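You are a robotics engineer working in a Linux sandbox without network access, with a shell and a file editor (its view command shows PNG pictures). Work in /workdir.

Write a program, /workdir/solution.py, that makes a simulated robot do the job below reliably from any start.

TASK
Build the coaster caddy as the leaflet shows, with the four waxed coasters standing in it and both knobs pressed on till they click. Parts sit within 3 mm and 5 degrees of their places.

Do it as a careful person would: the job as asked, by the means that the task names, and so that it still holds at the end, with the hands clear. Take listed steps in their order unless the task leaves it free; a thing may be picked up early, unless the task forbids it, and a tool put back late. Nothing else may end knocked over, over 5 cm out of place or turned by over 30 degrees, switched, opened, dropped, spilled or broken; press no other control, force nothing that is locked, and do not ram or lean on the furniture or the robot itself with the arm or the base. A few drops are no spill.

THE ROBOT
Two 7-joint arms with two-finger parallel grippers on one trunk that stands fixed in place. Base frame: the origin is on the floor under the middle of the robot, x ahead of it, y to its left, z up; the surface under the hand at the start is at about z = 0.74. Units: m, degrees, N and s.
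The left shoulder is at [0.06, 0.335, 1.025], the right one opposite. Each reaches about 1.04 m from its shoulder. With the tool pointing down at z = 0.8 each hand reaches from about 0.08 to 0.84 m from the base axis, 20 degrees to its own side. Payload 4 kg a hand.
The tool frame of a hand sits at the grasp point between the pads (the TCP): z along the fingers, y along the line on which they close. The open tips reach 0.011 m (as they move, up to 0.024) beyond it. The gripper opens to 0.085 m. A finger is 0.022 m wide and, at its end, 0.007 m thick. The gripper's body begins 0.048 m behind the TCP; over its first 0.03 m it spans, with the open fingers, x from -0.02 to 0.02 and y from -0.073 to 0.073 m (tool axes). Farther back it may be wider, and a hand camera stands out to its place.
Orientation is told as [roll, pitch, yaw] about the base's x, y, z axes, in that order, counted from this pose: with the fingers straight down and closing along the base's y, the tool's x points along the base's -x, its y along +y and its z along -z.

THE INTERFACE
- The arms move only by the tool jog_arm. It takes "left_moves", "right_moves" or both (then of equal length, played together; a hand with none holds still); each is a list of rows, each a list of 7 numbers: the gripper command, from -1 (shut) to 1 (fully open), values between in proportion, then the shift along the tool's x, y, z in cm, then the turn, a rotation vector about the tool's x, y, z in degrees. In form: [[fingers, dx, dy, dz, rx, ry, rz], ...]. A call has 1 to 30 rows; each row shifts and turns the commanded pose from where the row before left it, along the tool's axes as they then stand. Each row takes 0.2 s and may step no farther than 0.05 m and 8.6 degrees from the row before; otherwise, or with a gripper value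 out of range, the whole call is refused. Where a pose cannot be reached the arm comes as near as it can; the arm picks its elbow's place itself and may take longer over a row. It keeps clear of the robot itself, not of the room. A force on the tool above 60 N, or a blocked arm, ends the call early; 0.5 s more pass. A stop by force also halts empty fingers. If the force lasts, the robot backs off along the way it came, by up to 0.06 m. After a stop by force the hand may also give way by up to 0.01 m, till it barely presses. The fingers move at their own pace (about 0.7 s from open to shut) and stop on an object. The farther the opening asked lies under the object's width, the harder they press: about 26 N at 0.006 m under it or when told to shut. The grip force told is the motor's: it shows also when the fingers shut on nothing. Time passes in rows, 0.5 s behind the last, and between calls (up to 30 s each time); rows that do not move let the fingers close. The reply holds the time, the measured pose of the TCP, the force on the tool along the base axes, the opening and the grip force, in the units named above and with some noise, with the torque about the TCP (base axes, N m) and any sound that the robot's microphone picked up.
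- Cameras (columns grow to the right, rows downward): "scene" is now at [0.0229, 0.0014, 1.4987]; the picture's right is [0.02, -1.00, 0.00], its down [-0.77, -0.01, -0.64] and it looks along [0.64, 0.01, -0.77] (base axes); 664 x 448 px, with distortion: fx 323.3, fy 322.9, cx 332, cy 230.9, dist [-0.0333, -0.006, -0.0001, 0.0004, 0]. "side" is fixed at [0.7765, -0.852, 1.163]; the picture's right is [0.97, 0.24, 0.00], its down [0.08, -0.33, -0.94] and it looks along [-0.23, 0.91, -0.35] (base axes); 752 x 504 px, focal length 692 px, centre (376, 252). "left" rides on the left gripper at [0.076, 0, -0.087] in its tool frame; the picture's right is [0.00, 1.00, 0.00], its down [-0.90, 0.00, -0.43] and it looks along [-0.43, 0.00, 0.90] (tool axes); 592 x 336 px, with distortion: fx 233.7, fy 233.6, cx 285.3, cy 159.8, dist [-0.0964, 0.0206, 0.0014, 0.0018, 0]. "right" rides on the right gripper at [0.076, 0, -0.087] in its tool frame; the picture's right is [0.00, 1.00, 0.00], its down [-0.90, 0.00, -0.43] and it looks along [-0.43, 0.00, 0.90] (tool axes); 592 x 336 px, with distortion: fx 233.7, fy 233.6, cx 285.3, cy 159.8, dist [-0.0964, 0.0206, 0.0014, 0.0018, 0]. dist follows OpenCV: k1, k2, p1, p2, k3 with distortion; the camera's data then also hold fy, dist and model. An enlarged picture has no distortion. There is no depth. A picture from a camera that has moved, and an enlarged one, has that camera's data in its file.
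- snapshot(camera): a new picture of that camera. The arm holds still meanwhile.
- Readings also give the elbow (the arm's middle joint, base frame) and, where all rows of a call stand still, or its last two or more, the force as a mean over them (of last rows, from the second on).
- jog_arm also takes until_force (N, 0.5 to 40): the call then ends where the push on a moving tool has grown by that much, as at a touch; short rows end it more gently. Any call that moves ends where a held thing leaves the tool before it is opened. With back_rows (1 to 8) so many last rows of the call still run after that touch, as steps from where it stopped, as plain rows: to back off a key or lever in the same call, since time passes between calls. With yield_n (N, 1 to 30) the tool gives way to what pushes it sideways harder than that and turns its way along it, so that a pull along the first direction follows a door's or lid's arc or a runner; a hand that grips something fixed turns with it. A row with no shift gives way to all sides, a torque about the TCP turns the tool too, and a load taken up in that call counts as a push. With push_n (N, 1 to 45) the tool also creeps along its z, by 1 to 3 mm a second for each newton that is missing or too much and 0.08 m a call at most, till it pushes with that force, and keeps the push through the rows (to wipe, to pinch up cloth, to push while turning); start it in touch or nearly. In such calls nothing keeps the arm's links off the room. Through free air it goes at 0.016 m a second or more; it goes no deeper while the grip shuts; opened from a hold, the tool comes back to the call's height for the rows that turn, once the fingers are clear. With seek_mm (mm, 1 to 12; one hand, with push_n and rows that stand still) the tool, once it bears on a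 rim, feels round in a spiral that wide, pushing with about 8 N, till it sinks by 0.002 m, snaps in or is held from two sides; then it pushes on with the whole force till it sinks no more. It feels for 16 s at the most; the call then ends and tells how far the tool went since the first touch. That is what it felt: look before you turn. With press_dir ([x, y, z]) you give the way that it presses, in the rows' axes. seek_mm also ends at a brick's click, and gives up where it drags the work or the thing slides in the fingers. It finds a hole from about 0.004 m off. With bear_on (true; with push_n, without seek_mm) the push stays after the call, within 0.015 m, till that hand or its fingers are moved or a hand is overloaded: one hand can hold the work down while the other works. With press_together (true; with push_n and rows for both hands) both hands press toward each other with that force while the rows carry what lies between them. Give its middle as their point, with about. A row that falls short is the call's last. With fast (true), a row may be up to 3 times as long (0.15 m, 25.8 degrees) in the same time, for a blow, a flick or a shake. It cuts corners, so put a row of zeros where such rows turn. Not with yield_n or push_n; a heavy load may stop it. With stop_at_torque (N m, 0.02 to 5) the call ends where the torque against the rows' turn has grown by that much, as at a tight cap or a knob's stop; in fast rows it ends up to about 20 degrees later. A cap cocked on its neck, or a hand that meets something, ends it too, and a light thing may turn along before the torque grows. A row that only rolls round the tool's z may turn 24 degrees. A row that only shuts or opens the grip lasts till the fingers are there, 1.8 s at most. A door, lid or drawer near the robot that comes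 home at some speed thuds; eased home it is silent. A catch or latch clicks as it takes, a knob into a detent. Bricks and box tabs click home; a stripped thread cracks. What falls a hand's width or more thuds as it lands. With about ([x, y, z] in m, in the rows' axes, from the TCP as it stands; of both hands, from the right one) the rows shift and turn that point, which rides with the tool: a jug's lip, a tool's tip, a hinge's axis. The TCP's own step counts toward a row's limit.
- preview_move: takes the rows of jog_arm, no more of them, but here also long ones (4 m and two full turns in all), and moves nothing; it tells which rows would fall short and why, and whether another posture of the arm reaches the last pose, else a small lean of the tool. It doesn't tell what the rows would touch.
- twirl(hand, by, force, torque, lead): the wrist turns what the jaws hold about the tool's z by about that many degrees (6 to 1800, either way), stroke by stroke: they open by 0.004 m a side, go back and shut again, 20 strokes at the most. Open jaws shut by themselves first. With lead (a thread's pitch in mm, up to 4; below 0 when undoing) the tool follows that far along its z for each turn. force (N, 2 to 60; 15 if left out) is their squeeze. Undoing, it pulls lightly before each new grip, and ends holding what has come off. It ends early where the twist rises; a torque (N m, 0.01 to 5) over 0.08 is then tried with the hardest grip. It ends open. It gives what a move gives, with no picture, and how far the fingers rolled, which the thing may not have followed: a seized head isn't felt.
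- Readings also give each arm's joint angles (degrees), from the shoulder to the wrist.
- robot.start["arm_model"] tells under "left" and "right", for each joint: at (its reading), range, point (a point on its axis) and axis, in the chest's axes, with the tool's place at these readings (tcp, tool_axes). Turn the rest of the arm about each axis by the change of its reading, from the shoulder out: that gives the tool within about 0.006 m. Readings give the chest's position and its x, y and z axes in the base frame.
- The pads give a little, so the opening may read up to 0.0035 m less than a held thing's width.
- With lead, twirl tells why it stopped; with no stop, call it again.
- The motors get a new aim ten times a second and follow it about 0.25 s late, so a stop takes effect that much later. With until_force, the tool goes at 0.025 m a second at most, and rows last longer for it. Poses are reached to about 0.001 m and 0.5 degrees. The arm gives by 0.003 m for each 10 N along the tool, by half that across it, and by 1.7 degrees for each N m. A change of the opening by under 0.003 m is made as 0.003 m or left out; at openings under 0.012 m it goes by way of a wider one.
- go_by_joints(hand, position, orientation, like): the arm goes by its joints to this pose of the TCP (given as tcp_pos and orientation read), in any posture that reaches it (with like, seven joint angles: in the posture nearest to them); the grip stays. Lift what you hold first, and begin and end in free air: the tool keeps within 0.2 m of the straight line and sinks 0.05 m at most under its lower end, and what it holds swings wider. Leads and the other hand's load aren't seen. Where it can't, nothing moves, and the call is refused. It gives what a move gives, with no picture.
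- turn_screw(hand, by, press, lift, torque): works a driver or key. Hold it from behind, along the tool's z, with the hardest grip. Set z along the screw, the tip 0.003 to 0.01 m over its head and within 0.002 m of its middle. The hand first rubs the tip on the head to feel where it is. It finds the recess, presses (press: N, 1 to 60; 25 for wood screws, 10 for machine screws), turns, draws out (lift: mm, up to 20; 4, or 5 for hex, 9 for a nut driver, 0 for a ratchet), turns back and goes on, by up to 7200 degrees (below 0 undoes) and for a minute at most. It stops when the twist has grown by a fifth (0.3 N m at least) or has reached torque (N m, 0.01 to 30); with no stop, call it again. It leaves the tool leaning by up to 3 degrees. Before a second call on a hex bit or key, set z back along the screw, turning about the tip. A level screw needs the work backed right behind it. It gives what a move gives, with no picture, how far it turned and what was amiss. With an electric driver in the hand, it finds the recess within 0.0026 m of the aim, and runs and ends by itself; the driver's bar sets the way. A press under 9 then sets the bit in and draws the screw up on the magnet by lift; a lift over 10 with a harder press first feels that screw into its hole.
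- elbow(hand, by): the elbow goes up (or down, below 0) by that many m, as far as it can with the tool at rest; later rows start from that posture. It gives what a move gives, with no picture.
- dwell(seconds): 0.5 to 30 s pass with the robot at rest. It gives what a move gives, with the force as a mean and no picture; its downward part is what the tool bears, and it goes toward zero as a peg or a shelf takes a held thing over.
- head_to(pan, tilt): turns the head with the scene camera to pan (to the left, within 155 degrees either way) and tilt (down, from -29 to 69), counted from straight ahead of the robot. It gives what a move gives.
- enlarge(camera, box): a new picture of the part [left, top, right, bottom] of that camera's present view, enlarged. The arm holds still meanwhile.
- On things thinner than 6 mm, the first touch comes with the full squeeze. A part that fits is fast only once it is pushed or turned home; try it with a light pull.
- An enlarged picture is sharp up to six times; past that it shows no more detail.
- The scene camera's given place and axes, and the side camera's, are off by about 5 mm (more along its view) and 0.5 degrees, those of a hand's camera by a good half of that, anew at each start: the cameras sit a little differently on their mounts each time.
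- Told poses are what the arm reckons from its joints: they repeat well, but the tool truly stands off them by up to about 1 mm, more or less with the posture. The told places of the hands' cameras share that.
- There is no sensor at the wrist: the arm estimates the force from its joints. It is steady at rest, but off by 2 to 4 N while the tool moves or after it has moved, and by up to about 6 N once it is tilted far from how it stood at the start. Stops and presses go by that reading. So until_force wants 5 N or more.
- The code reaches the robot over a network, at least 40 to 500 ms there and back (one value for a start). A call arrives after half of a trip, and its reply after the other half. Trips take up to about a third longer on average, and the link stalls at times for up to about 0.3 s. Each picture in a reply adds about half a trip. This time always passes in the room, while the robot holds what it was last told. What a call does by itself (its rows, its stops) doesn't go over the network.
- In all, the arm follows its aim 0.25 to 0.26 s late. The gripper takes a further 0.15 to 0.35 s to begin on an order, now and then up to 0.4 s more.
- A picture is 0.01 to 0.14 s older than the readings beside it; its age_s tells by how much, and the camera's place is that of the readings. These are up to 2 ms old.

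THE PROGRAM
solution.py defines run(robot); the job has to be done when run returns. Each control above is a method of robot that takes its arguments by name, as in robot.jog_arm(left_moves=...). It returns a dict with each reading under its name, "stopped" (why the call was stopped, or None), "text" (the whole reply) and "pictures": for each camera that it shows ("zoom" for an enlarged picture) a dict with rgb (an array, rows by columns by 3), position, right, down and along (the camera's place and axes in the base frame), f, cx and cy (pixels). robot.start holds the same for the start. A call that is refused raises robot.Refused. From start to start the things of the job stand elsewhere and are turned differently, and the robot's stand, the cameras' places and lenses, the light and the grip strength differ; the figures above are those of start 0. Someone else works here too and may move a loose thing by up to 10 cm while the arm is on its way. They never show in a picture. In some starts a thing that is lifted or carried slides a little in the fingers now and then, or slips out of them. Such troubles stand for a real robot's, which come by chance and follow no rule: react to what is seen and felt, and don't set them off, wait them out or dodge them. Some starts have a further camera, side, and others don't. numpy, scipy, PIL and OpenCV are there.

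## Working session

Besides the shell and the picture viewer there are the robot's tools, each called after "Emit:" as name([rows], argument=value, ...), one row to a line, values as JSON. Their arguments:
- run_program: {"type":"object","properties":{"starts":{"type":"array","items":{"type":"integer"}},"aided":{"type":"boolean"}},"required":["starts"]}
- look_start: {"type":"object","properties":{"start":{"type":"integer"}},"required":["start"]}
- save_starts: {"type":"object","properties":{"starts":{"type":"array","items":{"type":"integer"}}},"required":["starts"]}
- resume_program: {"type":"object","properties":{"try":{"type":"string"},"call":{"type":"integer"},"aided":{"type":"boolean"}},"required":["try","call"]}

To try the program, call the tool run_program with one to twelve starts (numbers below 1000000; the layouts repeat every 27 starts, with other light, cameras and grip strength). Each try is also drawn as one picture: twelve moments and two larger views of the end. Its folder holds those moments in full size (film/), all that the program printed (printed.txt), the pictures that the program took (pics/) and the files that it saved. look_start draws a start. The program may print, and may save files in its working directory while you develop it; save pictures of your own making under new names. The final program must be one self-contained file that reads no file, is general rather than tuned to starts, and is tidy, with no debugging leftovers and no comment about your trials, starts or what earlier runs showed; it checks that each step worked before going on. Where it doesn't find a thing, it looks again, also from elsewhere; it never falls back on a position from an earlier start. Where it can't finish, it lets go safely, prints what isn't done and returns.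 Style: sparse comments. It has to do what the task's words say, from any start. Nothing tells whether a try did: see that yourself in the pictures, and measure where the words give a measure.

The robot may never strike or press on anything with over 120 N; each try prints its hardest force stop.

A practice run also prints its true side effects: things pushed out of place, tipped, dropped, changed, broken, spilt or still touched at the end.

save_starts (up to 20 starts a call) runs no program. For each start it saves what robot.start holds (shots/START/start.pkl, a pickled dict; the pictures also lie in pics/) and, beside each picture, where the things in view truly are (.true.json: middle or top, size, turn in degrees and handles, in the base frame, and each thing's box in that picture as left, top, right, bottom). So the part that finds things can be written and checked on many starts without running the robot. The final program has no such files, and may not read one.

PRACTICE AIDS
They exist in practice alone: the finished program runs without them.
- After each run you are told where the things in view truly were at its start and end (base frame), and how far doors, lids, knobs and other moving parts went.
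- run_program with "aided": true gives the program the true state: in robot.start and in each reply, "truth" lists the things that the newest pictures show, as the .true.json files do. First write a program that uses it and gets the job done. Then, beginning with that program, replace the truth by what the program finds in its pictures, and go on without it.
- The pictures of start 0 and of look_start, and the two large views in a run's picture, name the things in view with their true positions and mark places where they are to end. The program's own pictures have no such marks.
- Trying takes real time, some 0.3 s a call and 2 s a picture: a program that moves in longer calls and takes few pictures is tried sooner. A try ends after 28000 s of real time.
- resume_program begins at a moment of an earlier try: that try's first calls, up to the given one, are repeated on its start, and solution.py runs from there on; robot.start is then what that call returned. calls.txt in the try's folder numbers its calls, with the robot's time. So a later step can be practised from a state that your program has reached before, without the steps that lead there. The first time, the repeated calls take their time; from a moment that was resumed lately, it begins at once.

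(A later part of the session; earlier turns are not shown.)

```bash
cd /workdir; cat dev/p1_geom.py dev/p2_vision.py
```

```text
"""Builds the coaster caddy: end pieces, rails, coasters, handle bar, knobs.

Parts are found by fitting their edges to pictures. Lengths are in m and angles in
degrees; only the drawings of the kit and of the hand are in mm.
"""
from dataclasses import dataclass, field
from functools import cached_property, lru_cache
from itertools import product

import cv2
import numpy as np
from scipy.spatial import ConvexHull
from scipy.spatial.transform import Rotation

MM = 1e-3
TABLE = 0.74
DOWN = np.diag([-1.0, 1.0, -1.0, 1.0])
UP = np.array([0.0, 0.0, 1.0])


class Trouble(Exception):
    """A step didn't work."""


# ---------------------------------------------------------------- poses

def pose(p=(0, 0, 0), yaw=0.0, pitch=0.0, roll=0.0):
    T = np.eye(4)
    T[:3, :3] = Rotation.from_euler("xyz", [roll, pitch, yaw], degrees=True).as_matrix()
    T[:3, 3] = p
    return T


def twist(v):
    """The pose for a shift (m) and a rotation vector (radians)."""
    T = np.eye(4)
    T[:3, :3] = Rotation.from_rotvec(v[3:]).as_matrix()
    T[:3, 3] = v[:3]
    return T


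def untwist(T):
    return np.r_[T[:3, 3], Rotation.from_matrix(T[:3, :3]).as_rotvec()]


def inverse(T):
    return np.linalg.inv(T)


def apply(T, points):
    return np.asarray(points, float) @ T[:3, :3].T + T[:3, 3]


def shifted(T, by):
    T = T.copy()
    T[:3, 3] += by
    return T


def heading(T):
    return np.degrees(np.arctan2(-T[0, 1], T[1, 1]))


def wrap(angle):
    return (angle + 180) % 360 - 180


def norm(v):
    return np.linalg.norm(v, axis=-1)


def unit(v):
    return v / np.maximum(norm(v), 1e-12)[..., None]


def gap(A, B):
    """Distance and angle between two poses."""
    v = untwist(inverse(A) @ B)
    return norm(v[:3]), np.degrees(norm(v[3:]))


# ---------------------------------------------------------------- shapes

EDGE = np.dtype([("at", float, 3), ("along", float, 3), ("n1", float, 3), ("n2", float, 3),
                 ("bevel", float), ("smooth", bool), ("share", float)])


class Solid:
    """A convex body: its planes, and points along its edges."""

    def __init__(self, planes, wire):
        self.planes, self.wire = planes, wire
        self.centre = (wire.min(0) + wire.max(0)) / 2
        self.radius = norm(wire - self.centre).max()

    @classmethod
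    def around(cls, corners):
        points = np.asarray(corners, float) * MM
        hull = ConvexHull(points)
        wire = [points[hull.vertices]]
        for a, b, _, _ in hull_edges(hull):
            wire.append(np.linspace(a, b, int(norm(b - a) / 0.006) + 2)[1:-1])
        return cls(np.unique(hull.equations.round(7), axis=0), np.vstack(wire))

    def moved(self, T):
        normals = self.planes[:, :3] @ T[:3, :3].T
        return Solid(np.c_[normals, self.planes[:, 3] - normals @ T[:3, 3]], apply(T, self.wire))

    def distance(self, points):
        return (points @ self.planes[:, :3].T + self.planes[:, 3]).max(1)

    def hides(self, points, eye):
        near = points @ self.planes[:, :3].T + self.planes[:, 3]
        far = self.planes[:, :3] @ eye + self.planes[:, 3]
        with np.errstate(divide="ignore", invalid="ignore"):
            cross = near / (near - far)
        enter = np.where(near > 0, np.where(far < 0, cross, 2.0), 0.0).max(1)
        leave = np.where((near <= 0) & (far > 0), cross, 1.0).min(1)
        return enter < leave


def hull_edges(hull):
    for i, face in enumerate(hull.simplices):
        for k, j in enumerate(hull.neighbors[i]):
            n1, n2 = hull.equations[i, :3], hull.equations[j, :3]
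            if j > i and n1 @ n2 < 0.99999:
                a, b = hull.points[np.delete(face, k)]
                yield a, b, n1, n2


def edge(a, b, n1, n2, bevel=0.0, smooth=False):
    length = norm(b - a)
    count = max(1, int(length / 0.004))
    marks = np.zeros(count, EDGE)
    marks["at"] = a + np.outer((np.arange(count) + 0.5) / count, b - a)
    marks["along"], marks["n1"], marks["n2"] = (b - a) / length, n1, n2
    marks["bevel"], marks["smooth"] = bevel * MM, smooth
    marks["share"] = min(1.0, length / 0.004) / np.sqrt(count)
    return marks


class Shape:
    """Solids, which hide and obstruct, and marks along the edges that show in pictures."""

    def __init__(self, solids=(), marks=()):
        self.solids = list(solids)
        self.marks = np.concatenate([np.zeros(0, EDGE), *marks])

    def __add__(self, other):
        return Shape(self.solids + other.solids, [self.marks, other.marks])

    def moved(self, T):
        marks = self.marks.copy()
        marks["at"] = apply(T, marks["at"])
        for name in ("along", "n1", "n2"):
            marks[name] = marks[name] @ T[:3, :3].T
        return Shape([s.moved(T) for s in self.solids], [marks])

    def points(self):
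        return np.vstack([s.wire for s in self.solids])

    def distance(self, points):
        return np.min([s.distance(points) for s in self.solids], 0)


def lift_outline(outline, level, axis):
    return np.insert(np.asarray(outline, float), axis, level, axis=1)


def slab(outline, lo, hi, axis=2):
    corners = np.vstack([lift_outline(outline, lo, axis), lift_outline(outline, hi, axis)])
    return Shape([Solid.around(corners)])


def rims(outline, lo, hi, axis=2, bevel=0.6, hole=False):
    """The edges of an anticlockwise outline drawn out from lo to hi, or the mouth of a hole."""
    flat = np.asarray(outline, float)
    run = unit(np.roll(flat, -1, 0) - flat)
    out = lift_outline(run[:, ::-1] * [1, -1], 0, axis) * (-1 if hole else 1)
    low, high = (lift_outline(flat, level, axis) * MM for level in (lo, hi))
    cap, marks = np.eye(3)[axis], []
    for i in range(len(flat)):
        marks.append(edge(high[i], high[(i + 1) % len(flat)], cap, out[i], bevel))
        if hole:
            continue
        marks.append(edge(low[i], low[(i + 1) % len(flat)], -cap, out[i], bevel))
        if run[i - 1, 0] * run[i, 1] > run[i - 1, 1] * run[i, 0]:
            marks.append(edge(low[i], high[i], out[i - 1], out[i], smooth=out[i - 1] @ out[i] > 0.8))
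    return Shape(marks=marks)


def prism(outline, lo, hi, axis=2, bevel=0.6):
    return slab(outline, lo, hi, axis) + rims(outline, lo, hi, axis, bevel)


def rectangle(x0, x1, y0, y1):
    return [(x0, y0), (x1, y0), (x1, y1), (x0, y1)]


def circle(radius, x=0.0, sides=16):
    turn = np.arange(sides) * 2 * np.pi / sides
    return np.c_[x + radius * np.cos(turn), radius * np.sin(turn)]


def rounded(half_x, half_y, radius):
    return [(sx * (half_x - radius) + radius * np.cos(a), sy * (half_y - radius) + radius * np.sin(a))
            for k, (sx, sy) in enumerate([(1, 1), (-1, 1), (-1, -1), (1, -1)])
            for a in np.radians(90 * k + np.array([0, 30, 60, 90]))]


def mirrored(half):
    return half + [(-x, z) for x, z in reversed(half)]


def lathe(profile):
    corners = np.vstack([lift_outline(circle(r), z, 2) for r, z in profile])
    marks = [edge(*e, smooth=True) for e in hull_edges(ConvexHull(corners * MM))]
    return Shape([Solid.around(corners)], marks)


def total(shapes):
    return sum(shapes, Shape())


def clearance(one, other, limit=0.03):
    """The least distance between two shapes, told only up to the limit."""
    if not one.solids or not other.solids:
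        return limit
    centres = [np.array([s.centre for s in shape.solids]) for shape in (one, other)]
    radii = [np.array([s.radius for s in shape.solids]) for shape in (one, other)]
    bound = norm(centres[0][:, None] - centres[1]) - radii[0][:, None] - radii[1]
    for i, j in zip(*np.nonzero(bound < limit)):
        a, b = one.solids[i], other.solids[j]
        if b.distance(a.centre[None])[0] - a.radius < limit:
            limit = min(limit, a.distance(b.wire).min(), b.distance(a.wire).min())
    return limit


# ---------------------------------------------------------------- the kit
# Each part has x along its length, y through its gripped width and z up.

def draw_base():
    pockets = [rectangle(x - 8, x + 8, -48.1, 48.1) for x in (-39, -13, 13, 39)]
    pockets += [rectangle(x - 6.4, x + 6.4, -25.4, 25.4) for x in (-66, 66)]
    return prism(rounded(86, 68, 5), -20, 0) + total(rims(p, 0, 0, bevel=1.1, hole=True) for p in pockets)


def draw_end():
    side = [(25, -13.5), (25, 0), (67, 0), (67, 36), (60.5, 36), (60.5, 24), (49.5, 24), (49.5, 36),
            (43.5, 42), (15, 112), (15, 132)]
    pieces = [rectangle(-25, 25, -13.5, 0), rectangle(-67, 67, 0, 24), rectangle(60.5, 67, 24, 36),
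              rectangle(-67, -60.5, 24, 36), mirrored(side[6:9]), mirrored(side[8:10]), mirrored(side[9:])]
    peg = lathe([(4.5, 132), (4.5, 153), (3.5, 154)])
    return total(slab(p, -6, 6, 1) for p in pieces) + rims(mirrored(side), -6, 6, 1) + peg


def draw_rail():
    side = [(59.5, 0), (59.5, 8), (72.5, 8), (72.5, 0), (84, 0), (84, 22)]
    return slab(rectangle(-84, 84, 0, 22), -5, 5, 1) + rims(mirrored(side), -5, 5, 1)


def draw_coaster():
    wood = prism(rectangle(-47.5, 47.5, 0, 95), -7.5, 4.5, 1, 0.8)
    cork = prism(rectangle(-46.5, 46.5, 1, 94), 4.5, 7.5, 1, 0.0)
    shape = wood + cork
    return Shape(shape.solids, [shape.marks[abs(shape.marks["at"][:, 1] - 0.0045) > 1e-6]])


def draw_bar():
    holes = [rims(circle(5, x, 12), 12, 12, bevel=0.8, hole=True) for x in (-66, 66)]
    return prism(rounded(82, 13, 8), 0, 12) + total(holes)


SHAPES = {"base": draw_base(), "end piece": draw_end(), "rail": draw_rail(), "coaster": draw_coaster(),
          "handle bar": draw_bar(), "knob": lathe([(10, 0), (10, 16), (8, 20), (4, 22)]),
          "rack": prism(rounded(57, 89, 5), -20, 0), "stand": prism(rounded(57, 51, 5), -20, 0),
          "leaflet": prism([(0, 0), (193, 0), (134, 265)], -210, 210, 0, 0.0)}


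@lru_cache(maxsize=None)
def draw_hand(opening):
    """The gripper, its camera and the wrist in the tool frame, at an opening in whole mm."""
    y = opening / 2
    z = np.sqrt(57 ** 2 - (y - 6.3) ** 2) - 57
    pivot = np.array([57 + opening * 0.12, -66 - opening * 0.2])
    outlines = [(11, rectangle(y, y + 6.5, z - 13.5, z + 24)),
                (7.5, [(y, z - 20), (y + 13, z - 20), (y + 13, z + 12), (y + 11, z + 17.5), (y, z + 17.5)]),
                (13.5, [(y + 1, z - 17), (y + 15, z - 16), (y + 31, z - 22), (y + 28, z - 33), (y + 1, z - 30)]),
                (19.5, [(y + 1, z - 24), (y + 13, z - 24), (19, -84), (7, -84)]),
                (17, [(y + 20, z - 30), (y + 31, z - 24), pivot + (7, 0), pivot + (0, -7), (35, -82), (33, -60)])]
    parts = [slab(np.array(o, float) * [side, 1], -half, half, 0) for side in (1, -1) for half, o in outlines]
    camera = [(65, -93), (87, -83), (98, -106), (77, -116)]
    parts += [slab(mirrored([(19, -49), (42, -80), (38, -102)]), -17, 17, 0),
              slab(circle(39, sides=8), -160, -100), slab(circle(48, sides=8), -330, -160),
              slab(rectangle(-55, -30, -14, 14), -121, -83), slab(rectangle(20, 82, -46, 46), -185, -150),
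              slab(camera, -14, 14, 1), slab([(38, -120), (75, -103), (77, -112), (38, -129)], -6, 6, 1)]
    return total(parts)


def hand_shape(opening):
    return draw_hand(int(round(opening / MM)))


def draw_pads():
    """The edges of the fully open pads that the hand's camera sees best."""
    outline = [(-11, -26.5), (11, -26.5), (11, 8.5), (8.5, 11), (-8.5, 11), (-11, 8.5)]
    pads = total(prism(outline, lo, lo + 5.2, 1, 0.0) for lo in (43.8, -49))
    rubber = total(prism(outline, lo, lo + 1.3, 1, 0.0) for lo in (42.5, -43.8))
    x, y, z = rubber.marks["at"].T / MM
    grey, dark = pads.marks["at"][:, 0] > 10.9 * MM, (abs(y) < 42.6) & (z > -14) & (x < 8.5)
    return Shape(pads.solids + rubber.solids, [pads.marks[grey], rubber.marks[dark]])


# ---------------------------------------------------------------- pictures

BENCH = np.array([(x, y, TABLE) for x in np.arange(0.16, 1.0, 0.007) for y in np.arange(-0.66, 0.46, 0.007)])


def camera_pose(position, right, down, along):
    T = pose(position)
    T[:3, :3] = Rotation.from_matrix(np.transpose([right, down, along])).as_matrix()
    return T


class Picture:
    def __init__(self, data, T=None, hand=Shape()):
        self.data, self.hand = data, hand
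        self.T = camera_pose(data["position"], data["right"], data["down"], data["along"]) if T is None else T
        self.focal = np.array([data["f"], data.get("fy") or data["f"]])
        self.middle = np.array([data["cx"], data["cy"]]) - 0.5
        self.lens = np.zeros(5) if data.get("dist") is None else np.asarray(data["dist"], float)
        rgb = np.asarray(data["rgb"], np.float32)
        self.size = np.array(rgb.shape[1::-1])
        r, g, b = cv2.split(np.log(cv2.GaussianBlur(rgb, (0, 0), 0.7) + 8))
        self.tones = cv2.merge([g, 2.0 * (r - g), g - b])

    @property
    def eye(self):
        return self.T[:3, 3]

    def project(self, points):
        v = (points - self.eye) @ self.T[:3, :3]
        depth = np.maximum(v[..., 2], 1e-3)
        x, y = v[..., 0] / depth, v[..., 1] / depth
        k1, k2, p1, p2, k3 = self.lens
        r = np.minimum(x * x + y * y, 2.5)
        gain = 1 + r * (k1 + r * (k2 + r * k3))
        bent = [x * gain + 2 * p1 * x * y + p2 * (r + 2 * x * x), y * gain + p1 * (r + 2 * y * y) + 2 * p2 * x * y]
        return np.stack(bent, -1) * self.focal + self.middle

    def onto(self, pixels, height):
        """Where the rays through these pixels meet a level plane."""
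        bent = ((np.asarray(pixels, float) - self.middle) / self.focal).reshape(-1, 1, 2)
        flat = cv2.undistortPoints(bent, np.eye(3), self.lens).reshape(-1, 2)
        rays = np.c_[flat, np.ones(len(flat))] @ self.T[:3, :3].T
        return self.eye + rays * ((height - self.eye[2]) / np.minimum(rays[:, 2:], -1e-3))

    def inside(self, pixels, margin=3):
        return ((pixels >= margin) & (pixels <= self.size - 1 - margin)).all(-1)

    def pixel_size(self, point):
        return (point - self.eye) @ self.T[:3, 2] / self.focal[0]

    def hidden(self, points, screens):
        hidden = np.zeros(len(points), bool)
        for solid in self.hand.solids + screens.solids:
            hidden |= solid.hides(points, self.eye)
        return hidden

    def visible(self, shape, screens):
        """The marks of a placed shape that this camera sees, moved onto their bevels."""
        m = shape.marks
        view = self.eye - m["at"]
        f1, f2 = (m["n1"] * view).sum(1), (m["n2"] * view).sum(1)
        outline = f1 * f2 < 0
        keep = outline | ((f1 > 0) & (f2 > 0) & ~m["smooth"])
        keep &= self.inside(self.project(m["at"])) & (abs((unit(view) * m["along"]).sum(1)) < 0.97)
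        m, f1, f2, outline = m[keep], f1[keep], f2[keep], outline[keep]
        blocked = self.hidden(m["at"] + (m["n1"] + m["n2"]) * 0.0004, screens + shape)
        back = np.where(outline, np.where((f1 > 0) == (f1 + f2 > 0), 1.0, 0.0), 0.5)[:, None]
        m["at"] -= m["bevel"][:, None] * (back * m["n1"] + (1 - back) * m["n2"])
        return m[~blocked]

    def normals(self, marks):
        """The marks' pixels, and the directions along and across their edges there."""
        pixels = self.project(marks["at"])
        along = (self.project(marks["at"] + marks["along"] * MM) - pixels)
        return pixels, along, unit(along)[:, ::-1] * [1, -1]

    def edges_near(self, marks, reach):
        """Offsets (pixels) and strengths of the tone changes across each mark."""
        pixels, along, across = self.normals(marks)
        offsets = np.arange(-reach - 1.5, reach + 1.6, 0.5)
        line = pixels[:, None] + offsets[:, None] * across[:, None]
        tones = sum(sample(self.tones, line + k * along[:, None]) for k in (-1.0, -0.5, 0.0, 0.5, 1.0)) / 5
        slope = norm(tones[:, 2:] - tones[:, :-2])
        left, mid, right = slope[:, :-2], slope[:, 1:-1], slope[:, 2:]
        peak = (mid > left) & (mid >= right)
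        exact = offsets[2:-2] + 0.25 * (left - right) / np.minimum(left - 2 * mid + right, -1e-9)
        return across, np.where(peak, exact, 0.0), np.where(peak, mid, 0.0)

    def edge_map(self, blur):
        """How clearly an edge of each of eight directions runs near each pixel."""
        gx, gy = (cv2.Sobel(self.tones, cv2.CV_32F, *d, scale=0.125) for d in ((1, 0), (0, 1)))
        xx, xy, yy = (gx * gx).sum(2), (gx * gy).sum(2), (gy * gy).sum(2)
        energy = xx + yy + 1e-9
        clear = energy / (energy + 0.035 ** 2)
        size = 2 * int(round(blur / 2)) + 1
        disc = cv2.getStructuringElement(cv2.MORPH_ELLIPSE, (size, size))
        layers = []
        for a in np.arange(8) * np.pi / 8:
            match = (xx * np.cos(a) ** 2 + 2 * xy * np.cos(a) * np.sin(a) + yy * np.sin(a) ** 2) / energy
            layers.append(cv2.GaussianBlur(cv2.dilate((clear * match ** 4).astype(np.float32), disc), (0, 0), blur / 2))
        return np.array(layers)

    @cached_property
    def woods(self):
        """How much each pixel looks like pale wood or walnut, judged against the green bench."""
        pixels = self.project(BENCH)
        tones = sample(self.tones, pixels[None, self.inside(pixels)])[0]
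        tones = tones[tones[:, 0] > np.percentile(tones[:, 0], 30)]
        bench = np.median(tones[tones[:, 1] <= np.percentile(tones[:, 1], 15)], 0)
        red, yellow = (self.tones[..., 1] - bench[1]) / 2, self.tones[..., 2] - bench[2]
        wood = ramp(red, 0.15, 0.25) * ramp(yellow, 0.0, 0.1) * ramp(red, 0.85, 0.7)
        return {"pale": wood * ramp(red - yellow, 0.22, 0.14) * ramp(yellow, 1.1, 0.9),
                "walnut": wood * ramp(red - yellow, 0.1, 0.18) * ramp(red, 0.28, 0.38)}

    def without(self, image, shape):
        image = image.copy()
        for solid in self.hand.solids + shape.solids:
            ahead = solid.wire[self.pixel_size(solid.wire) > 2e-5]
            if len(ahead) > 2:
                cv2.fillConvexPoly(image, cv2.convexHull(self.project(ahead).clip(-3000, 3000).astype(np.int32)), 0)
        return image


def ramp(values, zero, one):
    return np.clip((values - zero) / (one - zero), 0, 1).astype(np.float32)


def sample(image, pixels):
    pixels = pixels.astype(np.float32)
    return cv2.remap(image, pixels[..., 0], pixels[..., 1], cv2.INTER_LINEAR, borderMode=cv2.BORDER_REPLICATE)


# ---------------------------------------------------------------- fitting

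def spread(x, y, z, roll, pitch, yaw):
    """Standard deviations of a pose along its own axes, from mm and degrees."""
    return np.maximum(np.r_[np.array([x, y, z]) * MM, np.radians([roll, pitch, yaw])], 1e-6)


@dataclass
class Guess:
    """A shape at a pose that a fit may change by about its spread."""
    shape: Shape
    T: np.ndarray
    spread: np.ndarray
    change: np.ndarray = field(default_factory=lambda: np.zeros(6))
    error: np.ndarray = None
    support: float = 0.0
    seen: int = 0
    score: float = 0.0

    def placed(self):
        return self.shape.moved(self.T)


def measure(picture, guess, placed, screens, window):
    """For each visible mark: pixels per twist of the guess, offset to its edge, noise and weight."""
    marks = picture.visible(placed, screens)
    guess.seen, guess.support = len(marks), 0.0
    if not len(marks):
        return np.zeros((0, 6)), np.zeros(0), np.zeros(0), np.zeros(0)
    at, axes = marks["at"], guess.T[:3, :3]
    size = picture.pixel_size(at)
    width = np.maximum(window / size, 1.2)
    across, found, strength = picture.edges_near(marks, min(np.ceil(2 * np.median(width)), 40))
    best = np.arange(len(marks)), (np.sqrt(strength) * np.exp(-0.5 * (found / width[:, None]) ** 2)).argmax(1)
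    found, strength = found[best], strength[best]
    here = picture.project(at)
    slopes = np.stack([((picture.project(at + d) - here) * across).sum(1) / 1e-4 for d in np.eye(3) * 1e-4], 1)
    levers = np.c_[slopes @ axes, np.cross(at - guess.T[:3, 3], slopes) @ axes]
    noise = np.hypot(0.25, 0.00025 / size)
    guess.support = np.mean((strength > 0.02) & (abs(found) < 2.5 * noise))
    clear = strength ** 2 / (strength ** 2 + 0.03 ** 2)
    return levers, found, np.maximum(noise, width / 3), clear * marks["share"] / noise ** 2


def fit(picture, guesses, screens=Shape(), reach=0.004):
    """Moves the guesses till their edges lie on the picture's edges."""
    for window in [reach * 0.55 ** k for k in range(9) if reach * 0.55 ** k > 0.001] + [0.001, 0.0008]:
        placed = [g.placed() for g in guesses]
        for i, guess in enumerate(guesses):
            others = total(placed[:i] + placed[i + 1:]) + screens
            levers, found, noise, weight = measure(picture, guess, placed[i], others, window)
            prior, move = guess.spread ** -2.0, np.zeros(6)
            for soft in (3.0, 2.0, 1.5, 1.5):
                w = weight / (1 + ((found - levers @ move) / (soft * noise)) ** 2) ** 2
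                information = levers.T @ (levers * w[:, None]) + np.diag(prior)
                move = np.linalg.solve(information, levers.T @ (w * found) - prior * guess.change)
            guess.T, guess.change = guess.T @ twist(move), guess.change + move
            guess.error = np.sqrt(np.diag(np.linalg.inv(information)))
    return guesses[0]


def search(picture, shape, T, span, turn, screens=Shape(), step=0.002):
    """The shift in T's own x and y, and the turn about its z, that best lay the shape on edges."""
    layers = picture.edge_map(max(1.5, step / picture.pixel_size(T[:3, 3])))
    grid = np.arange(-int(span / step), int(span / step) + 1) * step
    shifts = np.array([(x, y, 0.0) for x in grid for y in grid if np.hypot(x, y) <= span]) @ T[:3, :3].T
    angle = np.degrees(1.5 * step / max(norm(shape.marks["at"][:, :2]).max(), step))
    best = (0.0, T)
    for yaw in np.arange(-int(turn / angle), int(turn / angle) + 1) * angle:
        turned = T @ pose(yaw=yaw)
        marks = picture.visible(shape.moved(turned), screens)
        if len(marks) < 6:
            continue
        marks = marks[::1 + len(marks) // 160]
        across = picture.normals(marks)[2]
        layer = np.round(np.arctan2(across[:, 1], across[:, 0]) * 8 / np.pi).astype(int) % 8
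        pixels = picture.project(marks["at"] + shifts[:, None]).round().astype(int)
        x, y = np.clip(pixels, 0, picture.size - 1).transpose(2, 0, 1)
        scores = (layers[layer, y, x] * picture.inside(pixels)) @ marks["share"] / marks["share"].sum()
        if scores.max() > best[0]:
            best = (scores.max(), shifted(turned, shifts[scores.argmax()]))
    return best


def probes(shape):
    """Points inside a shape, and a level ring round it."""
    corners = shape.points()
    cloud = np.random.default_rng(0).uniform(corners.min(0) - 0.02, corners.max(0) + 0.02, (6000, 3))
    core = cloud[shape.distance(cloud) < -0.002][:60]
    cloud[:, 2] = core[:, 2].mean()
    return core, cloud[abs(shape.distance(cloud) - 0.013) < 0.003][:40]


def likeness(picture, image, points, places):
    pixels = picture.project(points + places[:, None])
    return (sample(image, pixels) * picture.inside(pixels, 0)).mean(1)


def detect(picture, shape, wood, rest, screens, body=None, turn=180):
    """The best fit of a shape that lies anywhere on the bench as rest shows, or None.

    The body is the part of the shape that is made of that wood. Its colour
    proposes poses, and the edges judge them.
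    """
    image = picture.without(picture.woods[wood], screens)
    core, ring = probes((body or shape).moved(rest))
    places = BENCH - (0, 0, TABLE)
    pixels = picture.project(places + core.mean(0))
    near = sample(cv2.dilate(image, np.ones((9, 9))), pixels[None])[0]
    places = places[(near > 0.5) & picture.inside(pixels)]
    proposals = []
    for yaw in np.arange(0, turn, 6) if len(places) else []:
        R = pose(yaw=yaw)
        scores = likeness(picture, image, apply(R, core), places) - 0.6 * likeness(picture, image, apply(R, ring), places)
        proposals += [(scores[i], pose(places[i], yaw)) for i in np.argsort(-scores)[:40] if scores[i] > 0.3]
    best, tried = None, []
    for _, P in sorted(proposals, key=lambda proposal: -proposal[0]):
        if len(tried) < 5 and all(d > 0.02 or 20 < a < turn - 20 for d, a in (gap(P, Q) for Q in tried)):
            tried.append(P)
            guess = refit(picture, shape, P @ rest, screens, 0.012, 8 if turn > 6 else 0)
            colour = likeness(picture, image, apply(guess.T @ inverse(rest), core), np.zeros((1, 3)))[0]
            guess.score = guess.support * colour
            if guess.seen > 8 and guess.score > (best.score if best else 0.4):
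                best = guess
    return best


def refit(picture, shape, T, screens, span, turn):
    """Fits a shape that lies level, within this span and turn of T."""
    upright = pose(T[:3, 3])
    guess = Guess(shape.moved(inverse(upright) @ T), upright, spread(5, 5, 0.7, 0.2, 0.2, 2 if turn else 0))
    if span:
        guess.T = search(picture, guess.shape, upright, span, turn, screens)[1]
    fit(picture, [guess], screens, 0.003)
    guess.shape, guess.T = shape, pose((*guess.T[:2, 3], T[2, 3]), heading(guess.T)) @ inverse(upright) @ T
    return guess


def shown(picture, shape, screens):
    """The share of a placed shape that nothing hides."""
    core = probes(shape)[0]
    return np.mean(picture.inside(picture.project(core), 10) & ~picture.hidden(core, screens))


def wood_share(picture, shape, wood, screens):
    core = probes(shape)[0]
    core = core[picture.inside(picture.project(core)) & ~picture.hidden(core, screens)]
    return likeness(picture, picture.woods[wood], core, np.zeros((1, 3)))[0] if len(core) > 5 else 0.0
```

```bash
cd /workdir; cat dev/p3_arm.py dev/p4_kit.py
```

```text
# ---------------------------------------------------------------- the arms

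CAMERA = camera_pose((0.076, 0, -0.087), (0, 1, 0), (-0.903, 0, -0.43), (-0.43, 0, 0.903))
OPEN = 0.085
TIP = 0.024
UPPER_ARM, FOREARM = 0.421, 0.314
SLACK = spread(0.7, 0.7, 0.7, 0.3, 0.3, 0.3)  # between the commanded and the reached pose


def tool(p, yaw, lean=0.0):
    """A tool pose; a lean above 0 tips the wrist toward the camera's side."""
    return pose(p, yaw, -lean) @ DOWN


def wrist(T):
    return T[:3, 3] - 0.31 * T[:3, 2]


def swing_and_yaw(T):
    axis = np.cross(-UP, T[:3, 2])
    swing = unit(axis) * np.arctan2(norm(axis), -T[2, 2])
    return swing, heading(twist(np.r_[0, 0, 0, -swing]) @ T)


def line(A, B, step, turn=7.0):
    """The poses on the straight way from A to B, without A."""
    distance, angle = gap(A, B)
    count = int(max(1, np.ceil(distance / step), np.ceil(angle / turn)))
    v = untwist(inverse(A) @ B)
    return [A @ twist(v * k / count) for k in range(1, count + 1)]


def rows_along(start, path, command):
    steps = [untwist(inverse(A) @ B) for A, B in zip([start] + path, path)]
    return [[command] + np.r_[v[:3] * 100, np.degrees(v[3:])].tolist() for v in steps]


class Arm:
    def __init__(self, robot, side):
        self.robot, self.side = robot, side
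        self.sign = 1 if side == "left" else -1
        self.shoulder = np.array([0.06, 0.335 * self.sign, 1.025])
        self.rest = tool((0.13, 0.75 * self.sign, 1.08), 130 * self.sign)
        self.command = 1.0
        self.camera = CAMERA
        self.note(robot.start)
        self.aim = self.T

    def note(self, reply):
        roll, pitch, yaw = reply[self.side + "_orientation"]
        self.T = pose(reply[self.side + "_tcp_pos"], yaw, pitch, roll) @ DOWN
        self.width = reply[self.side + "_gripper_width"]
        self.force = np.array(reply[self.side + "_force"])
        self.joints = reply[self.side + "_joint angles"]
        self.reply = reply

    def azimuth(self, T):
        x, y, _ = wrist(T) - self.shoulder
        return np.degrees(np.arctan2(y, x))

    def winding(self, T, about=165):
        """The tool's yaw against the arm's own direction; the wrist turns through 0 to 360."""
        turn = self.sign * (swing_and_yaw(T)[1] - self.azimuth(T))
        return about + wrap(turn - about)

    def strain(self, T):
        """0 well within reach, 1 at its limit."""
        reach = wrist(T) - self.shoulder
        distance, turn = norm(reach), self.winding(T)
        bend = np.arccos(np.clip((distance ** 2 + FOREARM ** 2 - UPPER_ARM ** 2) / (2 * distance * FOREARM), -1, 1))
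        rise = np.arcsin(reach[2] / distance) - bend
        fold = np.degrees(np.arccos(np.r_[unit(reach[:2]) * np.cos(rise), np.sin(rise)] @ T[:3, 2]))
        return max(0.0, (distance - 0.67) / 0.055, (0.34 - distance) / 0.07, (10 - turn) / 28, (turn - 310) / 40, (fold - 98) / 16)

    def sweep(self, A, B, from_here=True, step=0.035):
        """The poses from A to B, round the shoulder and the way that the wrist can turn."""
        (swing_a, _), (swing_b, _) = swing_and_yaw(A), swing_and_yaw(B)
        turn_a = self.winding(A, 180 - self.joints[6]) if from_here else self.winding(A)
        yaw_a, yaw_b = self.azimuth(A) + self.sign * turn_a, self.azimuth(B) + self.sign * self.winding(B)
        ends = np.array([A[:3, 3], B[:3, 3]]) - self.shoulder
        least = min(0.32, *norm(ends[:, :2]))
        poses = []
        for s in np.linspace(0, 1, 25):
            p = ends[0] + s * (ends[1] - ends[0])
            p[:2] = unit(p[:2]) * max(norm(p[:2]), least)
            swing = twist(np.r_[p + self.shoulder, swing_a + s * (swing_b - swing_a)])
            poses.append(swing @ tool((0, 0, 0), yaw_a + s * (yaw_b - yaw_a)))
        effort = np.cumsum([0.0] + [max(d / step, a / 7.0, 1e-6) for d, a in map(gap, poses, poses[1:])])
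        at = np.interp(np.linspace(0, effort[-1], int(effort[-1]) + 2)[1:], effort, np.arange(25))
        below = np.minimum(at.astype(int), 23)
        return [poses[i] @ twist(untwist(inverse(poses[i]) @ poses[i + 1]) * (s - i)) for i, s in zip(below, at)]

    def can_follow(self, path):
        path = path[::-(len(path) // 30 + 1)][::-1]
        try:
            reply = self.robot.preview_move(**{self.side + "_moves": rows_along(self.aim, path, self.command)})
        except self.robot.Refused:
            return False
        return "fall short" not in reply["text"]

    def jog(self, path, **options):
        """One call. Its rows count from the commanded pose, which is followed here as aim."""
        self.note(self.robot.jog_arm(**{self.side + "_moves": rows_along(self.aim, path, self.command)}, **options))
        lag = untwist(inverse(self.T) @ path[-1])
        if self.reply["stopped"] or "push_n" in options or norm(lag[:3]) > 0.004:
            self.aim = self.T
        elif "until_force" in options or gap(self.aim, path[-1])[0] < 0.001:
            self.aim = path[-1]
        else:
            self.aim = self.T @ twist(np.clip(0.7 * lag, -SLACK, SLACK))
        return self.reply["stopped"]

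    def follow(self, path, **options):
        """Goes through these poses; returns why it stopped early, or None."""
        for first in range(0, len(path), 27):
            chunk = path[first:first + 27]
            chunk = (line(self.aim, chunk[0], 0.048, 8.3) + chunk[1:])[:30]
            stopped = self.jog(chunk, **options)
            if stopped or "out of reach" in self.reply["text"]:
                return stopped or "the pose is out of reach"
        return None

    def grip(self, opening):
        self.command = float(np.clip(2 * opening / OPEN - 1, -1, 1))
        self.jog([self.aim] * 2)

    def shape(self):
        return hand_shape(self.width).moved(self.T)

    def look(self):
        self.note(self.robot.dwell(seconds=0.5))
        data = self.robot.snapshot(camera=self.side)["pictures"][self.side]
        return Picture(data, self.T @ self.camera, self.shape())

    def calibrate(self, picture):
        """Finds how the camera sits on the hand, from the open pads."""
        pads = draw_pads().moved(inverse(CAMERA))
        tries = [Guess(pads, picture.T @ pose((0, 0, z)), spread(1.6, 1.6, 6, 0.17, 0.17, 0.17)) for z in (0, -0.006, 0.006)]
        best = max((fit(picture, [guess], reach=0.005) for guess in tries), key=lambda guess: guess.support)
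        self.camera = CAMERA @ inverse(best.T) @ picture.T
        return best.support


# ---------------------------------------------------------------- the steps of the leaflet

@dataclass(eq=False)
class Grip:
    cost: float
    T: np.ndarray  # the tool in the frame of the held part
    rock: np.ndarray  # how the part tips as the fingers close


@dataclass(eq=False)
class Kind:
    name: str
    wood: str
    width: float  # between the fingers
    seats: list  # on the base
    hover: float  # this far over its seat it is still free
    grips: list
    turns: tuple = (0, 180)
    tilts: tuple = (0,)
    proud: float = 0.004  # stopped higher over its seat, it sits on a rim
    pecks: tuple = ((0, 1.6), (0, -1.6), (1.6, 0), (-1.6, 0), (1.5, 1.5), (-1.5, -1.5), (1.5, -1.5), (-1.5, 1.5))  # mm

    @property
    def shape(self):
        return SHAPES[self.name]


def grip_at(x, z, yaw, lean, roll=0, best=0, cost=0.0):
    """The grip with the middle of the finger tips at x, z (mm) of a part."""
    T = pose(yaw=yaw) @ tool((x * MM, 0, z * MM), 0, lean)
    rock = pose((0, 0, 0.011), roll=roll) @ pose((0, 0, -0.011))
    return Grip(cost + abs(lean - best) / 40 + 0.3 * (lean < 0) + abs(roll) / 10, shifted(T, -TIP * T[:3, 2]), rock)


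def sine(angle):
    return np.sin(np.radians(angle))


def low_grips(floor, yaws, shifts=(0,), rolls=(0,)):
    return [grip_at(x + 3 * sine(lean), floor + 8 * abs(sine(lean)) + 12 * abs(sine(roll)), yaw, lean, roll, cost=abs(x) / 60)
            for yaw, x, roll, lean in product(yaws, shifts, rolls, (0, 12, 24, 36, -12, -24, -36))]


END = Kind("end piece", "pale", 0.012, [pose((x * MM, 0, 0), 90) for x in (-66, 66)], 0.026,
           [grip_at(20 * sine(lean), 99, yaw, lean) for yaw in (0, 180) for lean in (0, 12, 22, 32, -12, -22, -32)])
RAIL = Kind("rail", "walnut", 0.010, [pose((0, y * MM, 0.016)) for y in (-55, 55)], 0.036,
            low_grips(5, (0, 180), (0, -25, 25), (0, -9, 9, -18, 18)),
            proud=0.0018, pecks=tuple((x * side, 0) for x in (0.8, 1.6, 0.4, 1.2, 2.3) for side in (1, -1)))
COASTER = Kind("coaster", "pale", 0.015, [pose((x * MM, 0, -0.014), 90) for x in (-39, -13, 13, 39)], 0.062,
               [grip_at(x, 80, yaw, lean, best=25) for yaw in (0, 180)
                for x, lean in ((-33, 30), (-35, 20), (-36, 10), (0, 0), (33, -30), (35, -20))], tilts=(0, -2, 2))
BAR = Kind("handle bar", "walnut", 0.026, [pose((0, 0, 0.132))], 0.036, low_grips(2.5, (0, 180), (0, -25, 25)))
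KNOB = Kind("knob", "walnut", 0.020, [pose((x * MM, 0, 0.144)) for x in (-66, 66)], 0.034, low_grips(4, range(0, 360, 30)),
            turns=tuple(range(0, 360, 30)))
STEPS = [END, RAIL, COASTER, BAR, KNOB]
HOLDERS = {"rack": (COASTER, [pose((0, y * MM, -0.015)) for y in (-69, -23, 23, 69)]),
           "stand": (END, [pose((0, y * MM, 0)) for y in (-32, 32)])}


@dataclass(eq=False)
class Part:
    kind: Kind
    T: np.ndarray
    rough: bool = True

    def placed(self):
        return self.kind.shape.moved(self.T)


class Bench:
    """What is known of the things on the bench."""

    def __init__(self):
        self.base = None
        self.rough = {"base", "rack", "stand"}
        self.fixed = {}
        self.keep_off = Shape()
        self.loose = []
        self.fitted = []  # parts with their poses on the base

    def caddy(self, without=None):
        return SHAPES["base"] + total(part.placed() for part in self.fitted if part is not without)

    def free_seats(self, kind):
        taken = [part.T for part in self.fitted if part.kind is kind]
        return [S for S in kind.seats if all(gap(S, T)[0] > 0.005 for T in taken)]

    def missing(self, kind):
        return len(self.free_seats(kind)) - sum(part.kind is kind for part in self.loose)

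    def things(self, *without):
        """The shapes of all that is known, but for those parts and names."""
        shapes = [SHAPES[name].moved(T) for name, T in self.fixed.items() if name not in without]
        shapes += [part.placed() for part in self.loose if part not in without]
        if self.base is not None and "base" not in without:
            shapes.append(self.caddy().moved(self.base))
        return total(shapes)

    def lay_out(self, picture):
        """Finds the base, the holders with their parts, and the leaflet."""
        self.base, self.fixed, self.loose = None, {}, []
        if not self.find_base(picture):
            return False
        for name, (kind, slots) in HOLDERS.items():
            body = total(kind.shape.moved(S) for S in slots)
            found = detect(picture, SHAPES[name] + body, kind.wood, pose((0, 0, TABLE + 0.02)), self.things(), body)
            if not found:
                return False
            self.fixed[name] = found.T
            self.loose += [Part(kind, found.T @ S) for S in slots]
        along = self.fixed["stand"][:3, 3] - self.fixed["rack"][:3, 3]
        for part in self.loose:
            if part.T[:3, 1] @ along > 0:  # the cork faces away from the stand
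                part.T = part.T @ pose(yaw=180)
        row = pose((*self.fixed["stand"][:2, 3], TABLE), np.degrees(np.arctan2(along[1], along[0])))
        self.fixed["leaflet"] = search(picture, SHAPES["leaflet"], row @ pose((-0.225, 0.103, 0)), 0.09, 6,
                                       self.things(), 0.004)[1]
        # Beyond the stand are the hoses, valves and sign of another job; behind the bench is a wall.
        zones = [(165, 500, -220, 50, 16), (160, 500, 50, 200, 130), (190, 500, 160, 200, 420), (-600, 500, 320, 360, 600)]
        self.keep_off = total(slab(rectangle(*zone[:4]), 0, zone[4]) for zone in zones).moved(row)
        return True

    def find_base(self, picture):
        found = detect(picture, self.caddy(), "pale", pose((0, 0, TABLE + 0.02)), self.things("base"), SHAPES["base"],
                       360 if self.fitted else 180)
        if found:
            self.base = found.T
        return bool(found)

    def find_loose(self, picture, rough):
        for kind in (BAR, RAIL, KNOB):
            for _ in range(self.missing(kind)):
                found = detect(picture, kind.shape, kind.wood, pose((0, 0, TABLE)), self.things(), turn=6 if kind is KNOB else 180)
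                if not found:
                    break
                self.loose.append(Part(kind, found.T, rough))

    def check_base(self, picture, screens=Shape()):
        """Follows the caddy in a hand's picture; False if it should show there and doesn't."""
        screens = screens + self.things("base")
        if len(picture.visible(self.caddy().moved(self.base), screens)) < 80:
            return True
        for span in (0.025,) if "base" in self.rough else (0.0, 0.025):
            found = refit(picture, self.caddy(), self.base, screens, span, 6)
            if found.support > 0.5:
                self.base = found.T
                self.rough.discard("base")
                return True
        return self.find_base(picture)

    def check_holders(self, picture):
        for name, (kind, _) in HOLDERS.items():
            T = self.fixed[name]
            parts = [part for part in self.loose if part.kind is kind and part.rough]
            shape = SHAPES[name] + total(part.placed() for part in parts).moved(inverse(T))
            screens = self.things(name, *parts)
            if name in self.rough and len(picture.visible(shape.moved(T), screens)) > 150:
                found = refit(picture, shape, T, screens, 0.022, 4)
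                if found.support > 0.5:
                    self.fixed[name] = found.T
                    self.rough.discard(name)
                    for part in parts:
                        part.T, part.rough = found.T @ inverse(T) @ part.T, False

    def check_part(self, picture, part):
        screens = self.things(part)
        for span in (0.025,) if part.rough else (0.0, 0.012):
            found = refit(picture, part.kind.shape, part.T, screens, span, 0 if part.kind is KNOB else 8)
            if found.seen > 8 and found.support * wood_share(picture, found.placed(), part.kind.wood, screens) > 0.42:
                part.T, part.rough = found.T, False
                return True
        return False

    def update(self, picture, wanted=None):
        """Follows all that a hand's picture shows well, and drops what is no longer there."""
        self.check_holders(picture)
        base_seen = self.check_base(picture)
        for part in list(self.loose):
            if part is wanted or (part.kind.wood == "walnut" and shown(picture, part.placed(), self.things(part)) > 0.8):
                if not self.check_part(picture, part):
                    self.loose.remove(part)
        self.find_loose(picture, False)
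        return base_seen
```

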